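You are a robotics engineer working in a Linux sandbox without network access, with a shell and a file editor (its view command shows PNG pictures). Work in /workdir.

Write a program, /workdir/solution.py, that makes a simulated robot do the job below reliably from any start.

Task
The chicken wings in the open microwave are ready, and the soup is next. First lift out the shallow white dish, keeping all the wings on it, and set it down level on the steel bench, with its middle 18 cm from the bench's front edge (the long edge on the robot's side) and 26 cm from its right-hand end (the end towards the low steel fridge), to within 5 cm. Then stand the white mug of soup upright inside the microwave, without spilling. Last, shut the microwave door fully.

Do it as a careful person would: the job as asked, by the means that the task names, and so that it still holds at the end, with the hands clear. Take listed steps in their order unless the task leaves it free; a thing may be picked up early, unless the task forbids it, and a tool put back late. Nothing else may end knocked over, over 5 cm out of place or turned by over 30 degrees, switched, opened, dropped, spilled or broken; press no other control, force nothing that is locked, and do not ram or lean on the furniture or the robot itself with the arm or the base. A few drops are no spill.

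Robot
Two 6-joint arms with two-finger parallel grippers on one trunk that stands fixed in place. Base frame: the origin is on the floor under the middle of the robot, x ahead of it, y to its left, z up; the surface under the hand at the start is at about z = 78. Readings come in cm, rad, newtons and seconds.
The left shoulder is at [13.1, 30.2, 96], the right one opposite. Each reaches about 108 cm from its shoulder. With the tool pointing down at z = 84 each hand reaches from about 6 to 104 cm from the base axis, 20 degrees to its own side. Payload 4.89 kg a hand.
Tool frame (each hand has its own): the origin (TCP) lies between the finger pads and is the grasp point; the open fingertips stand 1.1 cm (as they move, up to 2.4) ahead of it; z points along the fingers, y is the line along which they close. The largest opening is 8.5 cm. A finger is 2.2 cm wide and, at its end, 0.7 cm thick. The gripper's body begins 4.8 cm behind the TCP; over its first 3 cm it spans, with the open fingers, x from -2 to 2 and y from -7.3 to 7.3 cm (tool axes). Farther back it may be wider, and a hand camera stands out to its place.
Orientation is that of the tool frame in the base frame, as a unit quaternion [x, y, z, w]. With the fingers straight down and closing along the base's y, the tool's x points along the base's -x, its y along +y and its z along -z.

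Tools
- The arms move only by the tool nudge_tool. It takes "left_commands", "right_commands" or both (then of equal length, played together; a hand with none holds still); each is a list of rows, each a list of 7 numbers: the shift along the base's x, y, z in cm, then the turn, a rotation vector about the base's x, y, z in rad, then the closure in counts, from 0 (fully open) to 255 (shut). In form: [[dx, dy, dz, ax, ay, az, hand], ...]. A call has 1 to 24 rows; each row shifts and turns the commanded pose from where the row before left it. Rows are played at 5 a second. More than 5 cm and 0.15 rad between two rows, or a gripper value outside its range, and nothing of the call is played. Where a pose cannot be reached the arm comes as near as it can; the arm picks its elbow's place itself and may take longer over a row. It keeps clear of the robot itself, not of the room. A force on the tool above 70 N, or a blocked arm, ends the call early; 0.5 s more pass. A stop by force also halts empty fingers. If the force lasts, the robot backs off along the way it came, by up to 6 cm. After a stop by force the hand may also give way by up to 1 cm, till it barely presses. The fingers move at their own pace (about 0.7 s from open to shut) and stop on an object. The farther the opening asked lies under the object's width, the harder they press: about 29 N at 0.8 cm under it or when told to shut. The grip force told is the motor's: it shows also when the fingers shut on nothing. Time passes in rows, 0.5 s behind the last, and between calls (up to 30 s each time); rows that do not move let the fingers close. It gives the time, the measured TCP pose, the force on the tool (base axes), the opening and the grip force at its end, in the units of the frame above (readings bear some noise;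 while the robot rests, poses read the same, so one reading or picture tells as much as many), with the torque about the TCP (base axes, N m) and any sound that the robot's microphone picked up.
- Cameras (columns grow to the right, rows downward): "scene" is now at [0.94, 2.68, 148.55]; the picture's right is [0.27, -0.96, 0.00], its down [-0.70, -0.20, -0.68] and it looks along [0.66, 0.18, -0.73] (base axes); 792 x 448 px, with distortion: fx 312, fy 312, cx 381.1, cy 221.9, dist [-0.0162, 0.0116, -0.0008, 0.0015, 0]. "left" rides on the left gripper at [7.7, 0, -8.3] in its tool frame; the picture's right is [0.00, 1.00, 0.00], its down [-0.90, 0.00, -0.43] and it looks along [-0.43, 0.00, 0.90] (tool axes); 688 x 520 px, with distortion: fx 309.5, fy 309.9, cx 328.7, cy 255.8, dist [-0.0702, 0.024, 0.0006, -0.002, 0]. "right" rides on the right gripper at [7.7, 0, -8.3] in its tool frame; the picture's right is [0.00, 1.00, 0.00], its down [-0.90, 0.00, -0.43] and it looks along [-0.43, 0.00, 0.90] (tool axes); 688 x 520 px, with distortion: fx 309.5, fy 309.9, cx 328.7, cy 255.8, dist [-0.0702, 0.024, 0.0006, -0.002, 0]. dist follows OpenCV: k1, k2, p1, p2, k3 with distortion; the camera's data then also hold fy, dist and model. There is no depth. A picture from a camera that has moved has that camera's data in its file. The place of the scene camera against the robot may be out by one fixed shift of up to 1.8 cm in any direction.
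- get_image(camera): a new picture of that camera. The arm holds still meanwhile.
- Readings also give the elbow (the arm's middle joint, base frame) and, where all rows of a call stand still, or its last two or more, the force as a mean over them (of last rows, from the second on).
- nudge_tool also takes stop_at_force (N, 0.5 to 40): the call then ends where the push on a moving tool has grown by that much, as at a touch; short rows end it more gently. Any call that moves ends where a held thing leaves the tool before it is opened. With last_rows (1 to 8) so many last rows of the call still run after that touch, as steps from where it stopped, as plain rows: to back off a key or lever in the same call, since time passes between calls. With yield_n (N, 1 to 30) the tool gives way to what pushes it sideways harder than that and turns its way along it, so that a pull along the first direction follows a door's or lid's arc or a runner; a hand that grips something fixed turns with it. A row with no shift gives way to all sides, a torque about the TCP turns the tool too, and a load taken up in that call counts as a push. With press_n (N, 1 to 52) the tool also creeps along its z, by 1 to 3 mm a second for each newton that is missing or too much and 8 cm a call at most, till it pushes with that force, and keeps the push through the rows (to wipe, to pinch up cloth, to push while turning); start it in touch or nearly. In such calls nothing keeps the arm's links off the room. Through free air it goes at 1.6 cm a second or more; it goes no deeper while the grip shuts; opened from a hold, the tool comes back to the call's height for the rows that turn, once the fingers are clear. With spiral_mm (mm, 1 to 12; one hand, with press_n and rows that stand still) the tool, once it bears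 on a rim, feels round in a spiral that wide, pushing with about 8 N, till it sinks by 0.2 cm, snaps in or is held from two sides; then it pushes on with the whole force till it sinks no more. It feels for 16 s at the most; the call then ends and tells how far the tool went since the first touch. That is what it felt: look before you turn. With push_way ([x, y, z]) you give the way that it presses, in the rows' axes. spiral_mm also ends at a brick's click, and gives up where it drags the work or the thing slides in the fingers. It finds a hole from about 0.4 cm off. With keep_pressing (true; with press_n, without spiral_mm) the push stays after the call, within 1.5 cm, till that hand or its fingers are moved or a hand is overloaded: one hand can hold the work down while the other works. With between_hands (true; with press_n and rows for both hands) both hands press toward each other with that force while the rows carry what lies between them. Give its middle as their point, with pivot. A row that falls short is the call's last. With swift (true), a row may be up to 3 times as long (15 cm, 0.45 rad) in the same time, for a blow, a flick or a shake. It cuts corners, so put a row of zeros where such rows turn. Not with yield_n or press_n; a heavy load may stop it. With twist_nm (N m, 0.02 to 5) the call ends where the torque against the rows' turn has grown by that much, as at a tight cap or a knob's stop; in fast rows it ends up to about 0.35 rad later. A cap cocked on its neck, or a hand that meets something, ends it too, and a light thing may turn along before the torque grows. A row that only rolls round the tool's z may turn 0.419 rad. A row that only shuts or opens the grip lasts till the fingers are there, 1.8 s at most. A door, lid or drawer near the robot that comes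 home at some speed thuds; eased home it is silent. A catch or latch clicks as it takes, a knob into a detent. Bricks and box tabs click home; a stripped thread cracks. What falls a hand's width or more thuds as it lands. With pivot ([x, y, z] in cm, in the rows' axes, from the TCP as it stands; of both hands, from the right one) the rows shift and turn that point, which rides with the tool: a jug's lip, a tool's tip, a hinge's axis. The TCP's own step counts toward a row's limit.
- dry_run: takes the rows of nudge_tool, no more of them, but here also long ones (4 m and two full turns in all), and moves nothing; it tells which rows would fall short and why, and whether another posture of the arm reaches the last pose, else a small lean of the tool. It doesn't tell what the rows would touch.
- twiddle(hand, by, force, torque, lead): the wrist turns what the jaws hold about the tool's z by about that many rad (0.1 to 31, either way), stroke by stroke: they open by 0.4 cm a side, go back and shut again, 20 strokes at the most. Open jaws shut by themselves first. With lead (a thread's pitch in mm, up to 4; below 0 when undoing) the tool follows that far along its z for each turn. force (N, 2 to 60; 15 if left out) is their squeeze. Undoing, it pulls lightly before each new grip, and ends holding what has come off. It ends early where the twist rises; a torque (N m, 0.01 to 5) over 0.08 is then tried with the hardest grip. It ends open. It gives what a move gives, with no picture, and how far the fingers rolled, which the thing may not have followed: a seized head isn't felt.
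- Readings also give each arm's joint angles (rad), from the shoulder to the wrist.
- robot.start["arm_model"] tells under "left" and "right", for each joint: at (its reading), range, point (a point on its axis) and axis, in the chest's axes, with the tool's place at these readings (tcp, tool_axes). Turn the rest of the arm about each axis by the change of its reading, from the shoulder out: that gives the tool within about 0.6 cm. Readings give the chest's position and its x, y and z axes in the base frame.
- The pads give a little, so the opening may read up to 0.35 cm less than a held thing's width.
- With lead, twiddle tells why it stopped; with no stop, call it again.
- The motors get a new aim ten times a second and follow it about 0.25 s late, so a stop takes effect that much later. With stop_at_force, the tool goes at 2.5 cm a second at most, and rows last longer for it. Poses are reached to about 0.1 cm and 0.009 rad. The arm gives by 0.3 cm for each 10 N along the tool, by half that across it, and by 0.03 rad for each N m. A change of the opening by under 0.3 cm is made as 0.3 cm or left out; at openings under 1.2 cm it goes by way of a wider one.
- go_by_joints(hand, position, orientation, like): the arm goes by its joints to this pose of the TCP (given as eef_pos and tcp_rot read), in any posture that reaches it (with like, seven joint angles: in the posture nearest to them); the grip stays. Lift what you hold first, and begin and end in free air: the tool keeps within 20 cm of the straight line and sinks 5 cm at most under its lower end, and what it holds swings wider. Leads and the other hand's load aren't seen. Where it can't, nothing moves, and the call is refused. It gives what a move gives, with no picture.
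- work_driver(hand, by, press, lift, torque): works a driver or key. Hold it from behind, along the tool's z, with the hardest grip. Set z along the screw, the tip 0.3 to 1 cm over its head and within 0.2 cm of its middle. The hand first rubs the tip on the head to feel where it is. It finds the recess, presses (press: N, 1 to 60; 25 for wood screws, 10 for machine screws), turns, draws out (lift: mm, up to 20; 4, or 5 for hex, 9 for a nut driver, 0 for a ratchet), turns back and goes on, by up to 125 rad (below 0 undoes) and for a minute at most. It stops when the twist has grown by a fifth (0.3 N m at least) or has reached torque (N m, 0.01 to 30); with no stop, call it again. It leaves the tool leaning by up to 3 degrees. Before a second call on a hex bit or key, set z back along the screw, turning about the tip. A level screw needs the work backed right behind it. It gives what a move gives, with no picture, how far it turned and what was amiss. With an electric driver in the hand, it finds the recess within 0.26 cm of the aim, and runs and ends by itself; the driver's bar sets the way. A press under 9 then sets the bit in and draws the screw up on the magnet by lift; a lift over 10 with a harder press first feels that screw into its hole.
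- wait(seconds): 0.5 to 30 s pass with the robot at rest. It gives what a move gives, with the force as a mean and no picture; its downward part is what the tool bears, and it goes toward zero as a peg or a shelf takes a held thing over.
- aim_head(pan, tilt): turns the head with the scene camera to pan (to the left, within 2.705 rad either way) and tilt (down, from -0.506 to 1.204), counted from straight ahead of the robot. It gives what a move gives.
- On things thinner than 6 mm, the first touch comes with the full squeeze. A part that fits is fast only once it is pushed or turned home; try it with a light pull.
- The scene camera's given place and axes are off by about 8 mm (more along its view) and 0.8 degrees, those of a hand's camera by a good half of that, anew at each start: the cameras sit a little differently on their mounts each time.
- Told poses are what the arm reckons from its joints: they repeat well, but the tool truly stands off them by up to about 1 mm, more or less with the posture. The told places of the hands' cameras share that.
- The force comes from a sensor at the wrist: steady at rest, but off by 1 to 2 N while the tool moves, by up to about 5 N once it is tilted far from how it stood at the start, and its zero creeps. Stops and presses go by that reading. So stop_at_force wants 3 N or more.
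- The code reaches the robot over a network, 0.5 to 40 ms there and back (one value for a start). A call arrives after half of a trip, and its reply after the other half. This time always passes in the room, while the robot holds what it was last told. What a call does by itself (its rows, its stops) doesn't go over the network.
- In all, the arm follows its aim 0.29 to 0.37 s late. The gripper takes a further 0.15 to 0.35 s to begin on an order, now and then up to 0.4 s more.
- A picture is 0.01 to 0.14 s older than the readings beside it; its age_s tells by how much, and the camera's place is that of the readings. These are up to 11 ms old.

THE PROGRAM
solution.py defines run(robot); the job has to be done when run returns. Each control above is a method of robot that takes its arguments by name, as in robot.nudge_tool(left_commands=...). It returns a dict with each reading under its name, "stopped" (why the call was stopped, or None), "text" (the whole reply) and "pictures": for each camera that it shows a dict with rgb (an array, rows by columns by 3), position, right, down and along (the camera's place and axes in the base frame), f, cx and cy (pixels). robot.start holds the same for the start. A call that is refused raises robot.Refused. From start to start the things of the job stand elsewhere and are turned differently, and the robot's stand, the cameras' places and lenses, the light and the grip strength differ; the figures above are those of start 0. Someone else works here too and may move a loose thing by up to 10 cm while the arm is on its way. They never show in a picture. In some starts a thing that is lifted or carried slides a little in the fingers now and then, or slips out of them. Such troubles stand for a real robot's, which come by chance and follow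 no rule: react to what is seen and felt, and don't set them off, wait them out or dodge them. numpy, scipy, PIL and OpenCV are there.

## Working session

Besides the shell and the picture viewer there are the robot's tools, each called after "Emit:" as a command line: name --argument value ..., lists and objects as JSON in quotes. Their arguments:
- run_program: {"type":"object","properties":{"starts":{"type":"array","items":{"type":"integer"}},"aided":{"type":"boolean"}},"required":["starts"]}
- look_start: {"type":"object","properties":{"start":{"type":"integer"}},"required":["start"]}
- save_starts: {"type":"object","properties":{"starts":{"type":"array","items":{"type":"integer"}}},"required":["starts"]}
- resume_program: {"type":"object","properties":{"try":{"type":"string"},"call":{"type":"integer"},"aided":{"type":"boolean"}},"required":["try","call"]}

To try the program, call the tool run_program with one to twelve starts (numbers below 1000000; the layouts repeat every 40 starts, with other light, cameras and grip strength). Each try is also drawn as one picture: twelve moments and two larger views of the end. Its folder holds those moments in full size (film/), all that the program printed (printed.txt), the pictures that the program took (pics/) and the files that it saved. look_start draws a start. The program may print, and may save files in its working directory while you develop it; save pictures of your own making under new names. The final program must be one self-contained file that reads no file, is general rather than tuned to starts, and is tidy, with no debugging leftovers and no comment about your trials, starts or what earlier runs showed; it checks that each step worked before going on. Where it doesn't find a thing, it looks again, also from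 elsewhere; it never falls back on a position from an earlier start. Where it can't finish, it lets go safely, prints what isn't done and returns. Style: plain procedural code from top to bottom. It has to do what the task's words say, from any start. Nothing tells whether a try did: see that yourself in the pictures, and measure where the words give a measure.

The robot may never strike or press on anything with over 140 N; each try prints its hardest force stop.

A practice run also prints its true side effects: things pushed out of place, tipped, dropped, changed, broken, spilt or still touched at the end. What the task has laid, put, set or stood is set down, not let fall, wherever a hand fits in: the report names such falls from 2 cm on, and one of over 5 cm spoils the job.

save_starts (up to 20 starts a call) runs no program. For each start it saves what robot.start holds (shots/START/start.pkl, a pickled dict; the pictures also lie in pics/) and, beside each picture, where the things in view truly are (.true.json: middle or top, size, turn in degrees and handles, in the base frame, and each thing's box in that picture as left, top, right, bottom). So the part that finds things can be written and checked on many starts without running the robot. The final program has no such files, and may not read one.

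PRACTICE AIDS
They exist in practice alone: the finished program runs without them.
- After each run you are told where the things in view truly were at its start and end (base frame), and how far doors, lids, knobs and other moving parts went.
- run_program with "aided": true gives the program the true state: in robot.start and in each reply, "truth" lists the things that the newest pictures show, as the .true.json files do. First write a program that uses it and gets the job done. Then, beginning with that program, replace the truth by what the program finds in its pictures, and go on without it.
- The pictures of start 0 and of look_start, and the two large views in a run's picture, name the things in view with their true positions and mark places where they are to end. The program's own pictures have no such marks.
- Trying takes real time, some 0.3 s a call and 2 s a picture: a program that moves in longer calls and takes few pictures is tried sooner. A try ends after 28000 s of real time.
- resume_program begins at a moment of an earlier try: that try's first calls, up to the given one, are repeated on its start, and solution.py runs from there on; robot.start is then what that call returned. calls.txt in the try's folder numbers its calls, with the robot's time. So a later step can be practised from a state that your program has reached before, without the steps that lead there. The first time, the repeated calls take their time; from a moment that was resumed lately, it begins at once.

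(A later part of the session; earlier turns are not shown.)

Emit:
run_program --starts '[225,226,227,228,229,230,231,232,233,234,235,236]'

```text
start 225: the program ran to its end; ended at 228 s after 92 calls; force stops 0; side effects: none; picture: runs/036_start225/film.png
truly, at the start (base frame, cm): wing dish middle [111.3, 36.4, 96.7], turned -90.0 degrees; prep bench top [59.5, 48.0, 78.0], turned -90.0 degrees; mug middle [34.4, 36.0, 82.7], turned 26.0 degrees; microwave door middle [75.4, 57.3, 108.2], turned to 85.0 degrees (shut 0.0, open 105.0)
truly, at the end (base frame, cm): wing dish middle [43.8, 10.3, 79.4], turned -84.0 degrees; prep bench top [59.5, 48.0, 78.0], turned -90.0 degrees; mug middle [110.1, 37.0, 100.1], turned 17.0 degrees; microwave door middle [96.9, 37.3, 108.2], turned to 0.0 degrees (shut 0.0, open 105.0); defrost key middle [96.0, 12.8, 114.8], slid to -0.0 (shut 0.0, open 0.2); half power key middle [96.0, 12.8, 112.8], slid to -0.0 (shut 0.0, open 0.2); number one key middle [96.0, 10.5, 114.1], slid to -0.0 (shut 0.0, open 0.2); medium power key middle [96.0, 12.8, 110.7], slid to -0.0 (shut 0.0, open 0.2); full power key middle [96.0, 12.8, 108.7], slid to -0.0 (shut 0.0, open 0.2); number two key middle [96.0, 8.3, 114.1], slid to -0.0 (shut 0.0, open 0.2); number three key middle [96.0, 10.5, 110.6], slid to -0.0 (shut 0.0, open 0.2); number four key middle [96.0, 8.3, 110.6], slid to -0.0 (shut 0.0, open 0.2); time key middle [96.0, 12.8, 105.9], slid to -0.0 (shut 0.0, open 0.2); number five key middle [96.0, 10.5, 107.1], slid to -0.0 (shut 0.0, open 0.2); number six key middle [96.0, 8.3, 107.1], slid to -0.0 (shut 0.0, open 0.2); stop key middle [96.0, 12.8, 103.1], slid to -0.0 (shut 0.0, open 0.2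)
truly, parts that move: microwave door turns from 0 (shut) to 105 (open) degrees: 85 at the start, -0 to 85 on the way, 0 at the end; half power key slides from 0 (shut) to 2 (open) mm: -0 at the start, -0 to -0 on the way, -0 at the end; medium power key slides from 0 (shut) to 2 (open) mm: -0 at the start, -0 to -0 on the way, -0 at the end; full power key slides from 0 (shut) to 2 (open) mm: -0 at the start, -0 to -0 on the way, -0 at the end; defrost key slides from 0 (shut) to 2 (open) mm: -0 at the start, -0 to -0 on the way, -0 at the end; number one key slides from 0 (shut) to 2 (open) mm: -0 at the start, -0 to -0 on the way, -0 at the end; time key slides from 0 (shut) to 2 (open) mm: -0 at the start, -0 to -0 on the way, -0 at the end; number three key slides from 0 (shut) to 2 (open) mm: -0 at the start, -0 to -0 on the way, -0 at the end
Done: the dish is on the bench, the mug is in the microwave, the door is shut.

start 226: the program ran to its end; ended at 239 s after 93 calls; force stops 0; side effects: none; picture: runs/036_start226/film.png
truly, at the start (base frame, cm): wing dish middle [111.3, 31.4, 96.7], turned -90.0 degrees; prep bench top [59.5, 43.0, 78.0], turned -90.0 degrees; mug middle [30.2, 28.2, 82.7], turned 107.0 degrees; microwave door middle [75.4, 52.3, 108.2], turned to 85.0 degrees (shut 0.0, open 105.0)
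truly, at the end (base frame, cm): wing dish middle [43.7, 4.6, 79.4], turned -89.0 degrees; prep bench top [59.5, 43.0, 78.0], turned -90.0 degrees; mug middle [110.2, 31.8, 100.1], turned 16.0 degrees; microwave door middle [96.9, 32.3, 108.2], turned to 0.0 degrees (shut 0.0, open 105.0); defrost key middle [96.0, 7.8, 114.8], slid to -0.0 (shut 0.0, open 0.2); half power key middle [96.0, 7.8, 112.8], slid to -0.0 (shut 0.0, open 0.2); number one key middle [96.0, 5.5, 114.1], slid to -0.0 (shut 0.0, open 0.2); medium power key middle [96.0, 7.8, 110.7], slid to -0.0 (shut 0.0, open 0.2); full power key middle [96.0, 7.8, 108.7], slid to -0.0 (shut 0.0, open 0.2); number two key middle [96.0, 3.3, 114.1], slid to -0.0 (shut 0.0, open 0.2); number three key middle [96.0, 5.5, 110.6], slid to -0.0 (shut 0.0, open 0.2); number four key middle [96.0, 3.3, 110.6], slid to -0.0 (shut 0.0, open 0.2); time key middle [96.0, 7.8, 105.9], slid to -0.0 (shut 0.0, open 0.2); number five key middle [96.0, 5.5, 107.1], slid to -0.0 (shut 0.0, open 0.2); number six key middle [96.0, 3.3, 107.1], slid to -0.0 (shut 0.0, open 0.2); stop key middle [96.0, 7.8, 103.1], slid to -0.0 (shut 0.0, open 0.2)
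truly, parts that move: microwave door turns from 0 (shut) to 105 (open) degrees: 85 at the start, -0 to 85 on the way, 0 at the end; defrost key slides from 0 (shut) to 2 (open) mm: -0 at the start, -0 to -0 on the way, -0 at the end; half power key slides from 0 (shut) to 2 (open) mm: -0 at the start, -0 to -0 on the way, -0 at the end; medium power key slides from 0 (shut) to 2 (open) mm: -0 at the start, -0 to -0 on the way, -0 at the end; full power key slides from 0 (shut) to 2 (open) mm: -0 at the start, -0 to -0 on the way, -0 at the end; number one key slides from 0 (shut) to 2 (open) mm: -0 at the start, -0 to -0 on the way, -0 at the end; time key slides from 0 (shut) to 2 (open) mm: -0 at the start, -0 to -0 on the way, -0 at the end; number three key slides from 0 (shut) to 2 (open) mm: -0 at the start, -0 to -0 on the way, -0 at the end
Done: the dish is on the bench, the mug is in the microwave, the door is shut.

start 227: the program ran to its end; ended at 239 s after 94 calls; force stops 0; side effects: none; picture: runs/036_start227/film.png
truly, at the start (base frame, cm): wing dish middle [111.3, 31.4, 96.7], turned -90.0 degrees; prep bench top [59.5, 43.0, 78.0], turned -90.0 degrees; mug middle [39.2, 29.9, 82.7], turned -176.0 degrees; microwave top [118.9, 33.8, 95.3], turned -90.0 degrees; microwave door middle [75.4, 52.3, 108.2], turned to 85.0 degrees (shut 0.0, open 105.0)
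truly, at the end (base frame, cm): wing dish middle [42.6, 5.0, 79.4], turned -89.0 degrees; prep bench top [59.5, 43.0, 78.0], turned -90.0 degrees; mug middle [110.2, 32.1, 100.1], turned 15.0 degrees; microwave door middle [96.9, 32.3, 108.2], turned to 0.0 degrees (shut 0.0, open 105.0); defrost key middle [96.0, 7.8, 114.8], slid to -0.0 (shut 0.0, open 0.2); half power key middle [96.0, 7.8, 112.8], slid to -0.0 (shut 0.0, open 0.2); number one key middle [96.0, 5.5, 114.1], slid to -0.0 (shut 0.0, open 0.2); medium power key middle [96.0, 7.8, 110.7], slid to -0.0 (shut 0.0, open 0.2); full power key middle [96.0, 7.8, 108.7], slid to -0.0 (shut 0.0, open 0.2); number two key middle [96.0, 3.3, 114.1], slid to -0.0 (shut 0.0, open 0.2); number three key middle [96.0, 5.5, 110.6], slid to -0.0 (shut 0.0, open 0.2); number four key middle [96.0, 3.3, 110.6], slid to -0.0 (shut 0.0, open 0.2); time key middle [96.0, 7.8, 105.9], slid to -0.0 (shut 0.0, open 0.2); number five key middle [96.0, 5.5, 107.1], slid to -0.0 (shut 0.0, open 0.2); number six key middle [96.0, 3.3, 107.1], slid to -0.0 (shut 0.0, open 0.2); stop key middle [96.0, 7.8, 103.1], slid to -0.0 (shut 0.0, open 0.2)
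truly, parts that move: microwave door turns from 0 (shut) to 105 (open) degrees: 85 at the start, -0 to 85 on the way, 0 at the end; half power key slides from 0 (shut) to 2 (open) mm: -0 at the start, -0 to -0 on the way, -0 at the end; defrost key slides from 0 (shut) to 2 (open) mm: -0 at the start, -0 to -0 on the way, -0 at the end; medium power key slides from 0 (shut) to 2 (open) mm: -0 at the start, -0 to -0 on the way, -0 at the end; full power key slides from 0 (shut) to 2 (open) mm: -0 at the start, -0 to -0 on the way, -0 at the end; time key slides from 0 (shut) to 2 (open) mm: -0 at the start, -0 to -0 on the way, -0 at the end; number one key slides from 0 (shut) to 2 (open) mm: -0 at the start, -0 to -0 on the way, -0 at the end; number three key slides from 0 (shut) to 2 (open) mm: -0 at the start, -0 to -0 on the way, -0 at the end
Done: the dish is on the bench, the mug is in the microwave, the door is shut.

start 228: the program ran to its end; ended at 238 s after 94 calls; force stops 0; side effects: none; picture: runs/036_start228/film.png
truly, at the start (base frame, cm): wing dish middle [111.3, 31.4, 96.7], turned -90.0 degrees; prep bench top [59.5, 43.0, 78.0], turned -90.0 degrees; mug middle [39.5, 25.4, 82.7], turned 36.0 degrees; microwave top [118.9, 33.8, 95.3], turned -90.0 degrees; microwave door middle [75.4, 52.3, 108.2], turned to 85.0 degrees (shut 0.0, open 105.0)
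truly, at the end (base frame, cm): wing dish middle [43.6, 4.2, 79.4], turned -89.0 degrees; prep bench top [59.5, 43.0, 78.0], turned -90.0 degrees; mug middle [110.2, 31.7, 100.1], turned 16.0 degrees; microwave door middle [96.9, 32.3, 108.2], turned to 0.0 degrees (shut 0.0, open 105.0); defrost key middle [96.0, 7.8, 114.8], slid to -0.0 (shut 0.0, open 0.2); half power key middle [96.0, 7.8, 112.8], slid to -0.0 (shut 0.0, open 0.2); number one key middle [96.0, 5.5, 114.1], slid to -0.0 (shut 0.0, open 0.2); medium power key middle [96.0, 7.8, 110.7], slid to -0.0 (shut 0.0, open 0.2); number two key middle [96.0, 3.3, 114.1], slid to -0.0 (shut 0.0, open 0.2); full power key middle [96.0, 7.8, 108.7], slid to -0.0 (shut 0.0, open 0.2); number three key middle [96.0, 5.5, 110.6], slid to -0.0 (shut 0.0, open 0.2); number four key middle [96.0, 3.3, 110.6], slid to -0.0 (shut 0.0, open 0.2); time key middle [96.0, 7.8, 105.9], slid to -0.0 (shut 0.0, open 0.2); number five key middle [96.0, 5.5, 107.1], slid to -0.0 (shut 0.0, open 0.2); number six key middle [96.0, 3.3, 107.1], slid to -0.0 (shut 0.0, open 0.2); stop key middle [96.0, 7.8, 103.1], slid to -0.0 (shut 0.0, open 0.2)
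truly, parts that move: microwave door turns from 0 (shut) to 105 (open) degrees: 85 at the start, -0 to 85 on the way, 0 at the end; half power key slides from 0 (shut) to 2 (open) mm: -0 at the start, -0 to -0 on the way, -0 at the end; defrost key slides from 0 (shut) to 2 (open) mm: -0 at the start, -0 to -0 on the way, -0 at the end; medium power key slides from 0 (shut) to 2 (open) mm: -0 at the start, -0 to -0 on the way, -0 at the end; full power key slides from 0 (shut) to 2 (open) mm: -0 at the start, -0 to -0 on the way, -0 at the end; time key slides from 0 (shut) to 2 (open) mm: -0 at the start, -0 to -0 on the way, -0 at the end; number one key slides from 0 (shut) to 2 (open) mm: -0 at the start, -0 to -0 on the way, -0 at the end; number three key slides from 0 (shut) to 2 (open) mm: -0 at the start, -0 to -0 on the way, -0 at the end
Done: the dish is on the bench, the mug is in the microwave, the door is shut.

start 229: the program ran to its end; ended at 230 s after 93 calls; force stops 0; side effects: none; picture: runs/036_start229/film.png
truly, at the start (base frame, cm): wing dish middle [111.3, 41.4, 96.7], turned -90.0 degrees; prep bench top [59.5, 53.0, 78.0], turned -90.0 degrees; mug middle [37.3, 44.5, 82.7], turned -121.0 degrees; microwave door middle [75.4, 62.3, 108.2], turned to 85.0 degrees (shut 0.0, open 105.0); soup tub lid middle [59.0, 91.5, 91.8], turned -90.0 degrees; tongs middle [36.5, 70.5, 79.5], turned -90.0 degrees
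truly, at the end (base frame, cm): wing dish middle [43.9, 15.2, 79.4], turned -78.0 degrees; prep bench top [59.5, 53.0, 78.0], turned -90.0 degrees; mug middle [110.1, 41.9, 100.1], turned 17.0 degrees; microwave door middle [96.9, 42.3, 108.2], turned to 0.0 degrees (shut 0.0, open 105.0); defrost key middle [96.0, 17.8, 114.8], slid to -0.0 (shut 0.0, open 0.2); half power key middle [96.0, 17.8, 112.8], slid to -0.0 (shut 0.0, open 0.2); number one key middle [96.0, 15.5, 114.1], slid to -0.0 (shut 0.0, open 0.2); medium power key middle [96.0, 17.8, 110.7], slid to -0.0 (shut 0.0, open 0.2); number two key middle [96.0, 13.3, 114.1], slid to -0.0 (shut 0.0, open 0.2); full power key middle [96.0, 17.8, 108.7], slid to -0.0 (shut 0.0, open 0.2); number three key middle [96.0, 15.5, 110.6], slid to -0.0 (shut 0.0, open 0.2); number four key middle [96.0, 13.3, 110.6], slid to -0.0 (shut 0.0, open 0.2); time key middle [96.0, 17.8, 105.9], slid to -0.0 (shut 0.0, open 0.2); number five key middle [96.0, 15.5, 107.1], slid to -0.0 (shut 0.0, open 0.2); number six key middle [96.0, 13.3, 107.1], slid to -0.0 (shut 0.0, open 0.2); stop key middle [96.0, 17.8, 103.1], slid to -0.0 (shut 0.0, open 0.2)
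truly, parts that move: microwave door turns from 0 (shut) to 105 (open) degrees: 85 at the start, -0 to 85 on the way, 0 at the end; defrost key slides from 0 (shut) to 2 (open) mm: -0 at the start, -0 to -0 on the way, -0 at the end; half power key slides from 0 (shut) to 2 (open) mm: -0 at the start, -0 to -0 on the way, -0 at the end; stop key slides from 0 (shut) to 2 (open) mm: -0 at the start, -0 to -0 on the way, -0 at the end; medium power key slides from 0 (shut) to 2 (open) mm: -0 at the start, -0 to -0 on the way, -0 at the end; full power key slides from 0 (shut) to 2 (open) mm: -0 at the start, -0 to -0 on the way, -0 at the end; number one key slides from 0 (shut) to 2 (open) mm: -0 at the start, -0 to -0 on the way, -0 at the end; number three key slides from 0 (shut) to 2 (open) mm: -0 at the start, -0 to -0 on the way, -0 at the end
Done: the dish is on the bench, the mug is in the microwave, the door is shut.

start 230: the program ran to its end; ended at 241 s after 94 calls; force stops 0; side effects: none; picture: runs/036_start230/film.png
truly, at the start (base frame, cm): wing dish middle [111.3, 31.4, 96.7], turned -90.0 degrees; prep bench top [59.5, 43.0, 78.0], turned -90.0 degrees; mug middle [36.9, 32.3, 82.7], turned 156.0 degrees; microwave door middle [75.4, 52.3, 108.2], turned to 85.0 degrees (shut 0.0, open 105.0); tongs middle [36.5, 60.5, 79.5], turned -90.0 degrees
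truly, at the end (base frame, cm): wing dish middle [42.1, 4.7, 79.4], turned -88.0 degrees; prep bench top [59.5, 43.0, 78.0], turned -90.0 degrees; mug middle [110.1, 32.2, 100.1], turned 17.0 degrees; microwave door middle [96.9, 32.3, 108.2], turned to 0.0 degrees (shut 0.0, open 105.0); defrost key middle [96.0, 7.8, 114.8], slid to -0.0 (shut 0.0, open 0.2); half power key middle [96.0, 7.8, 112.8], slid to -0.0 (shut 0.0, open 0.2); number one key middle [96.0, 5.5, 114.1], slid to -0.0 (shut 0.0, open 0.2); medium power key middle [96.0, 7.8, 110.7], slid to -0.0 (shut 0.0, open 0.2); full power key middle [96.0, 7.8, 108.7], slid to -0.0 (shut 0.0, open 0.2); number two key middle [96.0, 3.3, 114.1], slid to -0.0 (shut 0.0, open 0.2); number three key middle [96.0, 5.5, 110.6], slid to -0.0 (shut 0.0, open 0.2); number four key middle [96.0, 3.3, 110.6], slid to -0.0 (shut 0.0, open 0.2); time key middle [96.0, 7.8, 105.9], slid to -0.0 (shut 0.0, open 0.2); number five key middle [96.0, 5.5, 107.1], slid to -0.0 (shut 0.0, open 0.2); number six key middle [96.0, 3.3, 107.1], slid to -0.0 (shut 0.0, open 0.2); stop key middle [96.0, 7.8, 103.1], slid to -0.0 (shut 0.0, open 0.2)
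truly, parts that move: microwave door turns from 0 (shut) to 105 (open) degrees: 85 at the start, -0 to 85 on the way, 0 at the end; defrost key slides from 0 (shut) to 2 (open) mm: -0 at the start, -0 to -0 on the way, -0 at the end; half power key slides from 0 (shut) to 2 (open) mm: -0 at the start, -0 to -0 on the way, -0 at the end; medium power key slides from 0 (shut) to 2 (open) mm: -0 at the start, -0 to -0 on the way, -0 at the end; full power key slides from 0 (shut) to 2 (open) mm: -0 at the start, -0 to -0 on the way, -0 at the end; number one key slides from 0 (shut) to 2 (open) mm: -0 at the start, -0 to -0 on the way, -0 at the end; time key slides from 0 (shut) to 2 (open) mm: -0 at the start, -0 to -0 on the way, -0 at the end; number three key slides from 0 (shut) to 2 (open) mm: -0 at the start, -0 to -0 on the way, -0 at the end
Done: the dish is on the bench, the mug is in the microwave, the door is shut.

start 231: the program ran to its end; ended at 224 s after 92 calls; force stops 0; side effects: none; picture: runs/036_start231/film.png
truly, at the start (base frame, cm): wing dish middle [111.3, 41.4, 96.7], turned -90.0 degrees; prep bench top [59.5, 53.0, 78.0], turned -90.0 degrees; mug middle [31.3, 43.2, 82.7], turned -40.0 degrees; microwave door middle [75.4, 62.3, 108.2], turned to 85.0 degrees (shut 0.0, open 105.0)
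truly, at the end (base frame, cm): wing dish middle [42.7, 15.4, 79.4], turned -79.0 degrees; prep bench top [59.5, 53.0, 78.0], turned -90.0 degrees; mug middle [110.0, 42.3, 100.1], turned 17.0 degrees; microwave door middle [96.9, 42.3, 108.2], turned to 0.0 degrees (shut 0.0, open 105.0); defrost key middle [96.0, 17.8, 114.8], slid to -0.0 (shut 0.0, open 0.2); half power key middle [96.0, 17.8, 112.8], slid to -0.0 (shut 0.0, open 0.2); number one key middle [96.0, 15.5, 114.1], slid to -0.0 (shut 0.0, open 0.2); medium power key middle [96.0, 17.8, 110.7], slid to -0.0 (shut 0.0, open 0.2); full power key middle [96.0, 17.8, 108.7], slid to -0.0 (shut 0.0, open 0.2); number two key middle [96.0, 13.3, 114.1], slid to -0.0 (shut 0.0, open 0.2); number three key middle [96.0, 15.5, 110.6], slid to -0.0 (shut 0.0, open 0.2); number four key middle [96.0, 13.3, 110.6], slid to -0.0 (shut 0.0, open 0.2); time key middle [96.0, 17.8, 105.9], slid to -0.0 (shut 0.0, open 0.2); number five key middle [96.0, 15.5, 107.1], slid to -0.0 (shut 0.0, open 0.2); number six key middle [96.0, 13.3, 107.1], slid to -0.0 (shut 0.0, open 0.2); stop key middle [96.0, 17.8, 103.1], slid to -0.0 (shut 0.0, open 0.2)
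truly, parts that move: microwave door turns from 0 (shut) to 105 (open) degrees: 85 at the start, -0 to 85 on the way, 0 at the end; defrost key slides from 0 (shut) to 2 (open) mm: -0 at the start, -0 to -0 on the way, -0 at the end; half power key slides from 0 (shut) to 2 (open) mm: -0 at the start, -0 to -0 on the way, -0 at the end; medium power key slides from 0 (shut) to 2 (open) mm: -0 at the start, -0 to -0 on the way, -0 at the end; full power key slides from 0 (shut) to 2 (open) mm: -0 at the start, -0 to -0 on the way, -0 at the end; number one key slides from 0 (shut) to 2 (open) mm: -0 at the start, -0 to -0 on the way, -0 at the end; number three key slides from 0 (shut) to 2 (open) mm: -0 at the start, -0 to -0 on the way, -0 at the end; time key slides from 0 (shut) to 2 (open) mm: -0 at the start, -0 to -0 on the way, -0 at the end
Done: the dish is on the bench, the mug is in the microwave, the door is shut.

start 232: the program ran to its end; ended at 231 s after 94 calls; force stops 0; side effects: none; picture: runs/036_start232/film.png
truly, at the start (base frame, cm): wing dish middle [111.3, 31.4, 96.7], turned -90.0 degrees; prep bench top [59.5, 43.0, 78.0], turned -90.0 degrees; mug middle [28.8, 27.3, 82.7], turned -7.0 degrees; microwave top [118.9, 33.8, 95.3], turned -90.0 degrees; microwave door middle [75.4, 52.3, 108.2], turned to 85.0 degrees (shut 0.0, open 105.0)
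truly, at the end (base frame, cm): wing dish middle [42.4, 5.0, 79.4], turned -90.0 degrees; prep bench top [59.5, 43.0, 78.0], turned -90.0 degrees; mug middle [110.0, 32.3, 100.1], turned 17.0 degrees; microwave door middle [96.9, 32.3, 108.2], turned to 0.0 degrees (shut 0.0, open 105.0); defrost key middle [96.0, 7.8, 114.8], slid to -0.0 (shut 0.0, open 0.2); half power key middle [96.0, 7.8, 112.8], slid to -0.0 (shut 0.0, open 0.2); number one key middle [96.0, 5.5, 114.1], slid to -0.0 (shut 0.0, open 0.2); medium power key middle [96.0, 7.8, 110.7], slid to -0.0 (shut 0.0, open 0.2); full power key middle [96.0, 7.8, 108.7], slid to -0.0 (shut 0.0, open 0.2); number two key middle [96.0, 3.3, 114.1], slid to -0.0 (shut 0.0, open 0.2); number three key middle [96.0, 5.5, 110.6], slid to -0.0 (shut 0.0, open 0.2); number four key middle [96.0, 3.3, 110.6], slid to -0.0 (shut 0.0, open 0.2); time key middle [96.0, 7.8, 105.9], slid to -0.0 (shut 0.0, open 0.2); number five key middle [96.0, 5.5, 107.1], slid to -0.0 (shut 0.0, open 0.2); number six key middle [96.0, 3.3, 107.1], slid to -0.0 (shut 0.0, open 0.2); stop key middle [96.0, 7.8, 103.1], slid to -0.0 (shut 0.0, open 0.2)
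truly, parts that move: microwave door turns from 0 (shut) to 105 (open) degrees: 85 at the start, -0 to 85 on the way, 0 at the end; defrost key slides from 0 (shut) to 2 (open) mm: -0 at the start, -0 to -0 on the way, -0 at the end; half power key slides from 0 (shut) to 2 (open) mm: -0 at the start, -0 to -0 on the way, -0 at the end; medium power key slides from 0 (shut) to 2 (open) mm: -0 at the start, -0 to -0 on the way, -0 at the end; full power key slides from 0 (shut) to 2 (open) mm: -0 at the start, -0 to -0 on the way, -0 at the end; number one key slides from 0 (shut) to 2 (open) mm: -0 at the start, -0 to -0 on the way, -0 at the end; time key slides from 0 (shut) to 2 (open) mm: -0 at the start, -0 to -0 on the way, -0 at the end; number three key slides from 0 (shut) to 2 (open) mm: -0 at the start, -0 to -0 on the way, -0 at the end
Done: the dish is on the bench, the mug is in the microwave, the door is shut.

start 233: the program ran to its end; ended at 226 s after 92 calls; force stops 0; side effects: none; picture: runs/036_start233/film.png
truly, at the start (base frame, cm): wing dish middle [111.3, 41.4, 96.7], turned -90.0 degrees; prep bench top [59.5, 53.0, 78.0], turned -90.0 degrees; mug middle [38.0, 47.3, 82.7], turned 3.0 degrees; microwave door middle [75.4, 62.3, 108.2], turned to 85.0 degrees (shut 0.0, open 105.0)
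truly, at the end (base frame, cm): wing dish middle [43.5, 14.5, 79.4], turned -77.0 degrees; prep bench top [59.5, 53.0, 78.0], turned -90.0 degrees; mug middle [110.0, 41.3, 100.1], turned 16.0 degrees; microwave door middle [96.9, 42.3, 108.2], turned to 0.0 degrees (shut 0.0, open 105.0); defrost key middle [96.0, 17.8, 114.8], slid to -0.0 (shut 0.0, open 0.2); half power key middle [96.0, 17.8, 112.8], slid to -0.0 (shut 0.0, open 0.2); number one key middle [96.0, 15.5, 114.1], slid to -0.0 (shut 0.0, open 0.2); medium power key middle [96.0, 17.8, 110.7], slid to -0.0 (shut 0.0, open 0.2); number two key middle [96.0, 13.3, 114.1], slid to -0.0 (shut 0.0, open 0.2); full power key middle [96.0, 17.8, 108.7], slid to -0.0 (shut 0.0, open 0.2); number three key middle [96.0, 15.5, 110.6], slid to -0.0 (shut 0.0, open 0.2); number four key middle [96.0, 13.3, 110.6], slid to -0.0 (shut 0.0, open 0.2); time key middle [96.0, 17.8, 105.9], slid to -0.0 (shut 0.0, open 0.2); number five key middle [96.0, 15.5, 107.1], slid to -0.0 (shut 0.0, open 0.2); number six key middle [96.0, 13.3, 107.1], slid to -0.0 (shut 0.0, open 0.2); stop key middle [96.0, 17.8, 103.1], slid to -0.0 (shut 0.0, open 0.2)
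truly, parts that move: microwave door turns from 0 (shut) to 105 (open) degrees: 85 at the start, -0 to 85 on the way, 0 at the end; defrost key slides from 0 (shut) to 2 (open) mm: -0 at the start, -0 to -0 on the way, -0 at the end; half power key slides from 0 (shut) to 2 (open) mm: -0 at the start, -0 to -0 on the way, -0 at the end; medium power key slides from 0 (shut) to 2 (open) mm: -0 at the start, -0 to -0 on the way, -0 at the end; full power key slides from 0 (shut) to 2 (open) mm: -0 at the start, -0 to -0 on the way, -0 at the end; number one key slides from 0 (shut) to 2 (open) mm: -0 at the start, -0 to -0 on the way, -0 at the end; number three key slides from 0 (shut) to 2 (open) mm: -0 at the start, -0 to -0 on the way, -0 at the end; time key slides from 0 (shut) to 2 (open) mm: -0 at the start, -0 to -0 on the way, -0 at the end
Done: the dish is on the bench, the mug is in the microwave, the door is shut.

start 234: the program ran to its end; ended at 235 s after 93 calls; force stops 0; side effects: none; picture: runs/036_start234/film.png
truly, at the start (base frame, cm): wing dish middle [111.3, 31.4, 96.7], turned -90.0 degrees; prep bench top [59.5, 43.0, 78.0], turned -90.0 degrees; mug middle [43.6, 26.4, 82.7], turned -6.0 degrees; microwave door middle [75.4, 52.3, 108.2], turned to 85.0 degrees (shut 0.0, open 105.0); dial middle [64.0, -15.0, 82.8], turned to 0.0 degrees (shut 0.0, open 355.0); kitchen timer middle [64.0, -15.0, 79.7], turned -110.0 degrees
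truly, at the end (base frame, cm): wing dish middle [42.6, 4.7, 79.4], turned -90.0 degrees; prep bench top [59.5, 43.0, 78.0], turned -90.0 degrees; mug middle [110.3, 32.1, 100.1], turned 17.0 degrees; microwave door middle [96.9, 32.3, 108.2], turned to 0.0 degrees (shut 0.0, open 105.0); defrost key middle [96.0, 7.8, 114.8], slid to -0.0 (shut 0.0, open 0.2); half power key middle [96.0, 7.8, 112.8], slid to -0.0 (shut 0.0, open 0.2); number one key middle [96.0, 5.5, 114.1], slid to -0.0 (shut 0.0, open 0.2); medium power key middle [96.0, 7.8, 110.7], slid to -0.0 (shut 0.0, open 0.2); full power key middle [96.0, 7.8, 108.7], slid to -0.0 (shut 0.0, open 0.2); number two key middle [96.0, 3.3, 114.1], slid to -0.0 (shut 0.0, open 0.2); number three key middle [96.0, 5.5, 110.6], slid to -0.0 (shut 0.0, open 0.2); number four key middle [96.0, 3.3, 110.6], slid to -0.0 (shut 0.0, open 0.2); time key middle [96.0, 7.8, 105.9], slid to -0.0 (shut 0.0, open 0.2); number five key middle [96.0, 5.5, 107.1], slid to -0.0 (shut 0.0, open 0.2); number six key middle [96.0, 3.3, 107.1], slid to -0.0 (shut 0.0, open 0.2); stop key middle [96.0, 7.8, 103.1], slid to -0.0 (shut 0.0, open 0.2)
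truly, parts that move: microwave door turns from 0 (shut) to 105 (open) degrees: 85 at the start, -0 to 85 on the way, 0 at the end; dial turns from 0 (shut) to 355 (open) degrees: 0 at the start, 0 to 0 on the way, 0 at the end; defrost key slides from 0 (shut) to 2 (open) mm: -0 at the start, -0 to -0 on the way, -0 at the end; half power key slides from 0 (shut) to 2 (open) mm: -0 at the start, -0 to -0 on the way, -0 at the end; medium power key slides from 0 (shut) to 2 (open) mm: -0 at the start, -0 to -0 on the way, -0 at the end; full power key slides from 0 (shut) to 2 (open) mm: -0 at the start, -0 to -0 on the way, -0 at the end; number one key slides from 0 (shut) to 2 (open) mm: -0 at the start, -0 to -0 on the way, -0 at the end; time key slides from 0 (shut) to 2 (open) mm: -0 at the start, -0 to -0 on the way, -0 at the end
Done: the dish is on the bench, the mug is in the microwave, the door is shut.

start 235: the program ran to its end; ended at 271 s after 115 calls; force stops 0; side effects: none; picture: runs/036_start235/film.png
truly, at the start (base frame, cm): wing dish middle [111.3, 36.4, 96.7], turned -90.0 degrees; prep bench top [59.5, 48.0, 78.0], turned -90.0 degrees; mug middle [37.6, 40.6, 82.7], turned 3.0 degrees; microwave door middle [75.4, 57.3, 108.2], turned to 85.0 degrees (shut 0.0, open 105.0)
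truly, at the end (base frame, cm): wing dish middle [42.9, 10.2, 79.4], turned -83.0 degrees; prep bench top [59.5, 48.0, 78.0], turned -90.0 degrees; mug middle [109.9, 37.3, 100.1], turned 17.0 degrees; microwave door middle [96.9, 37.3, 108.2], turned to 0.0 degrees (shut 0.0, open 105.0); defrost key middle [96.0, 12.8, 114.8], slid to -0.0 (shut 0.0, open 0.2); half power key middle [96.0, 12.8, 112.8], slid to -0.0 (shut 0.0, open 0.2); number one key middle [96.0, 10.5, 114.1], slid to -0.0 (shut 0.0, open 0.2); medium power key middle [96.0, 12.8, 110.7], slid to -0.0 (shut 0.0, open 0.2); number two key middle [96.0, 8.3, 114.1], slid to -0.0 (shut 0.0, open 0.2); full power key middle [96.0, 12.8, 108.7], slid to -0.0 (shut 0.0, open 0.2); number three key middle [96.0, 10.5, 110.6], slid to -0.0 (shut 0.0, open 0.2); number four key middle [96.0, 8.3, 110.6], slid to -0.0 (shut 0.0, open 0.2); time key middle [96.0, 12.8, 105.9], slid to -0.0 (shut 0.0, open 0.2); number five key middle [96.0, 10.5, 107.1], slid to -0.0 (shut 0.0, open 0.2); number six key middle [96.0, 8.3, 107.1], slid to -0.0 (shut 0.0, open 0.2); stop key middle [96.0, 12.8, 103.1], slid to -0.0 (shut 0.0, open 0.2)
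truly, parts that move: microwave door turns from 0 (shut) to 105 (open) degrees: 85 at the start, -0 to 85 on the way, 0 at the end; defrost key slides from 0 (shut) to 2 (open) mm: -0 at the start, -0 to -0 on the way, -0 at the end; half power key slides from 0 (shut) to 2 (open) mm: -0 at the start, -0 to -0 on the way, -0 at the end; medium power key slides from 0 (shut) to 2 (open) mm: -0 at the start, -0 to -0 on the way, -0 at the end; full power key slides from 0 (shut) to 2 (open) mm: -0 at the start, -0 to -0 on the way, -0 at the end; number one key slides from 0 (shut) to 2 (open) mm: -0 at the start, -0 to -0 on the way, -0 at the end; time key slides from 0 (shut) to 2 (open) mm: -0 at the start, -0 to -0 on the way, -0 at the end; number three key slides from 0 (shut) to 2 (open) mm: -0 at the start, -0 to -0 on the way, -0 at the end
Done: the dish is on the bench, the mug is in the microwave, the door is shut.

start 236: the program ran to its end; ended at 236 s after 93 calls; force stops 0; side effects: none; picture: runs/036_start236/film.png
truly, at the start (base frame, cm): wing dish middle [111.3, 31.4, 96.7], turned -90.0 degrees; prep bench top [59.5, 43.0, 78.0], turned -90.0 degrees; mug middle [37.9, 25.0, 82.7], turned 62.0 degrees; microwave top [118.9, 33.8, 95.3], turned -90.0 degrees; microwave door middle [75.4, 52.3, 108.2], turned to 85.0 degrees (shut 0.0, open 105.0)
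truly, at the end (base frame, cm): wing dish middle [44.1, 4.7, 79.4], turned -91.0 degrees; prep bench top [59.5, 43.0, 78.0], turned -90.0 degrees; mug middle [110.2, 32.0, 100.1], turned 17.0 degrees; microwave door middle [96.9, 32.3, 108.2], turned to 0.0 degrees (shut 0.0, open 105.0); defrost key middle [96.0, 7.8, 114.8], slid to -0.0 (shut 0.0, open 0.2); half power key middle [96.0, 7.8, 112.8], slid to -0.0 (shut 0.0, open 0.2); number one key middle [96.0, 5.5, 114.1], slid to -0.0 (shut 0.0, open 0.2); medium power key middle [96.0, 7.8, 110.7], slid to -0.0 (shut 0.0, open 0.2); full power key middle [96.0, 7.8, 108.7], slid to -0.0 (shut 0.0, open 0.2); number two key middle [96.0, 3.3, 114.1], slid to -0.0 (shut 0.0, open 0.2); number three key middle [96.0, 5.5, 110.6], slid to -0.0 (shut 0.0, open 0.2); number four key middle [96.0, 3.3, 110.6], slid to -0.0 (shut 0.0, open 0.2); time key middle [96.0, 7.8, 105.9], slid to -0.0 (shut 0.0, open 0.2); number five key middle [96.0, 5.5, 107.1], slid to -0.0 (shut 0.0, open 0.2); number six key middle [96.0, 3.3, 107.1], slid to -0.0 (shut 0.0, open 0.2); stop key middle [96.0, 7.8, 103.1], slid to -0.0 (shut 0.0, open 0.2)
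truly, parts that move: microwave door turns from 0 (shut) to 105 (open) degrees: 85 at the start, -0 to 85 on the way, 0 at the end; defrost key slides from 0 (shut) to 2 (open) mm: -0 at the start, -0 to -0 on the way, -0 at the end; half power key slides from 0 (shut) to 2 (open) mm: -0 at the start, -0 to -0 on the way, -0 at the end; medium power key slides from 0 (shut) to 2 (open) mm: -0 at the start, -0 to -0 on the way, -0 at the end; full power key slides from 0 (shut) to 2 (open) mm: -0 at the start, -0 to -0 on the way, -0 at the end; number one key slides from 0 (shut) to 2 (open) mm: -0 at the start, -0 to -0 on the way, -0 at the end; time key slides from 0 (shut) to 2 (open) mm: -0 at the start, -0 to -0 on the way, -0 at the end; number three key slides from 0 (shut) to 2 (open) mm: -0 at the start, -0 to -0 on the way, -0 at the end
Done: the dish is on the bench, the mug is in the microwave, the door is shut.
```

```bash
cd /workdir; ls; ls runs | tail -5; wc solution.py; md5sum solution.py; cat dev/check.py
```

```text
__pycache__
dev
dump.py
pics
runs
shots
solution.py
start0
036_start232
036_start233
036_start234
036_start235
036_start236
  857  4916 38184 solution.py
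225fe6ba4176e80f3773d08fbed26c33  solution.py
# for each run: the picture of the dish on the bench and of the mug in the microwave
import sys,glob,json,numpy as np
from PIL import Image,ImageDraw
T=[]
for r in sys.argv[1:]:
    js=sorted(glob.glob(r+'/pics/*_left.json')); D=[(j,json.load(open(j))) for j in js]
    cav=[j for j,d in D if 78<d['position'][0]<92 and d['along'][2]<-.5]
    bench=[j for j,d in D if 35<d['position'][0]<39 and 115<d['position'][2]<117.5]
    a=Image.open(bench[-1][:-4]+'png').crop((189,90,469,370)).resize((230,230)); b=Image.open(cav[-1][:-4]+'png').crop((270,50,550,330)).resize((230,230))
    t=Image.new('RGB',(230,460)); t.paste(a,(0,0)); t.paste(b,(0,230)); ImageDraw.Draw(t).text((3,3),r.split('start')[-1],fill=(255,0,0)); T.append(t)
m=Image.new('RGB',(230*len(T),460))
for k,t in enumerate(T): m.paste(t,(230*k,0))
m.save('/tmp/m.png')
```

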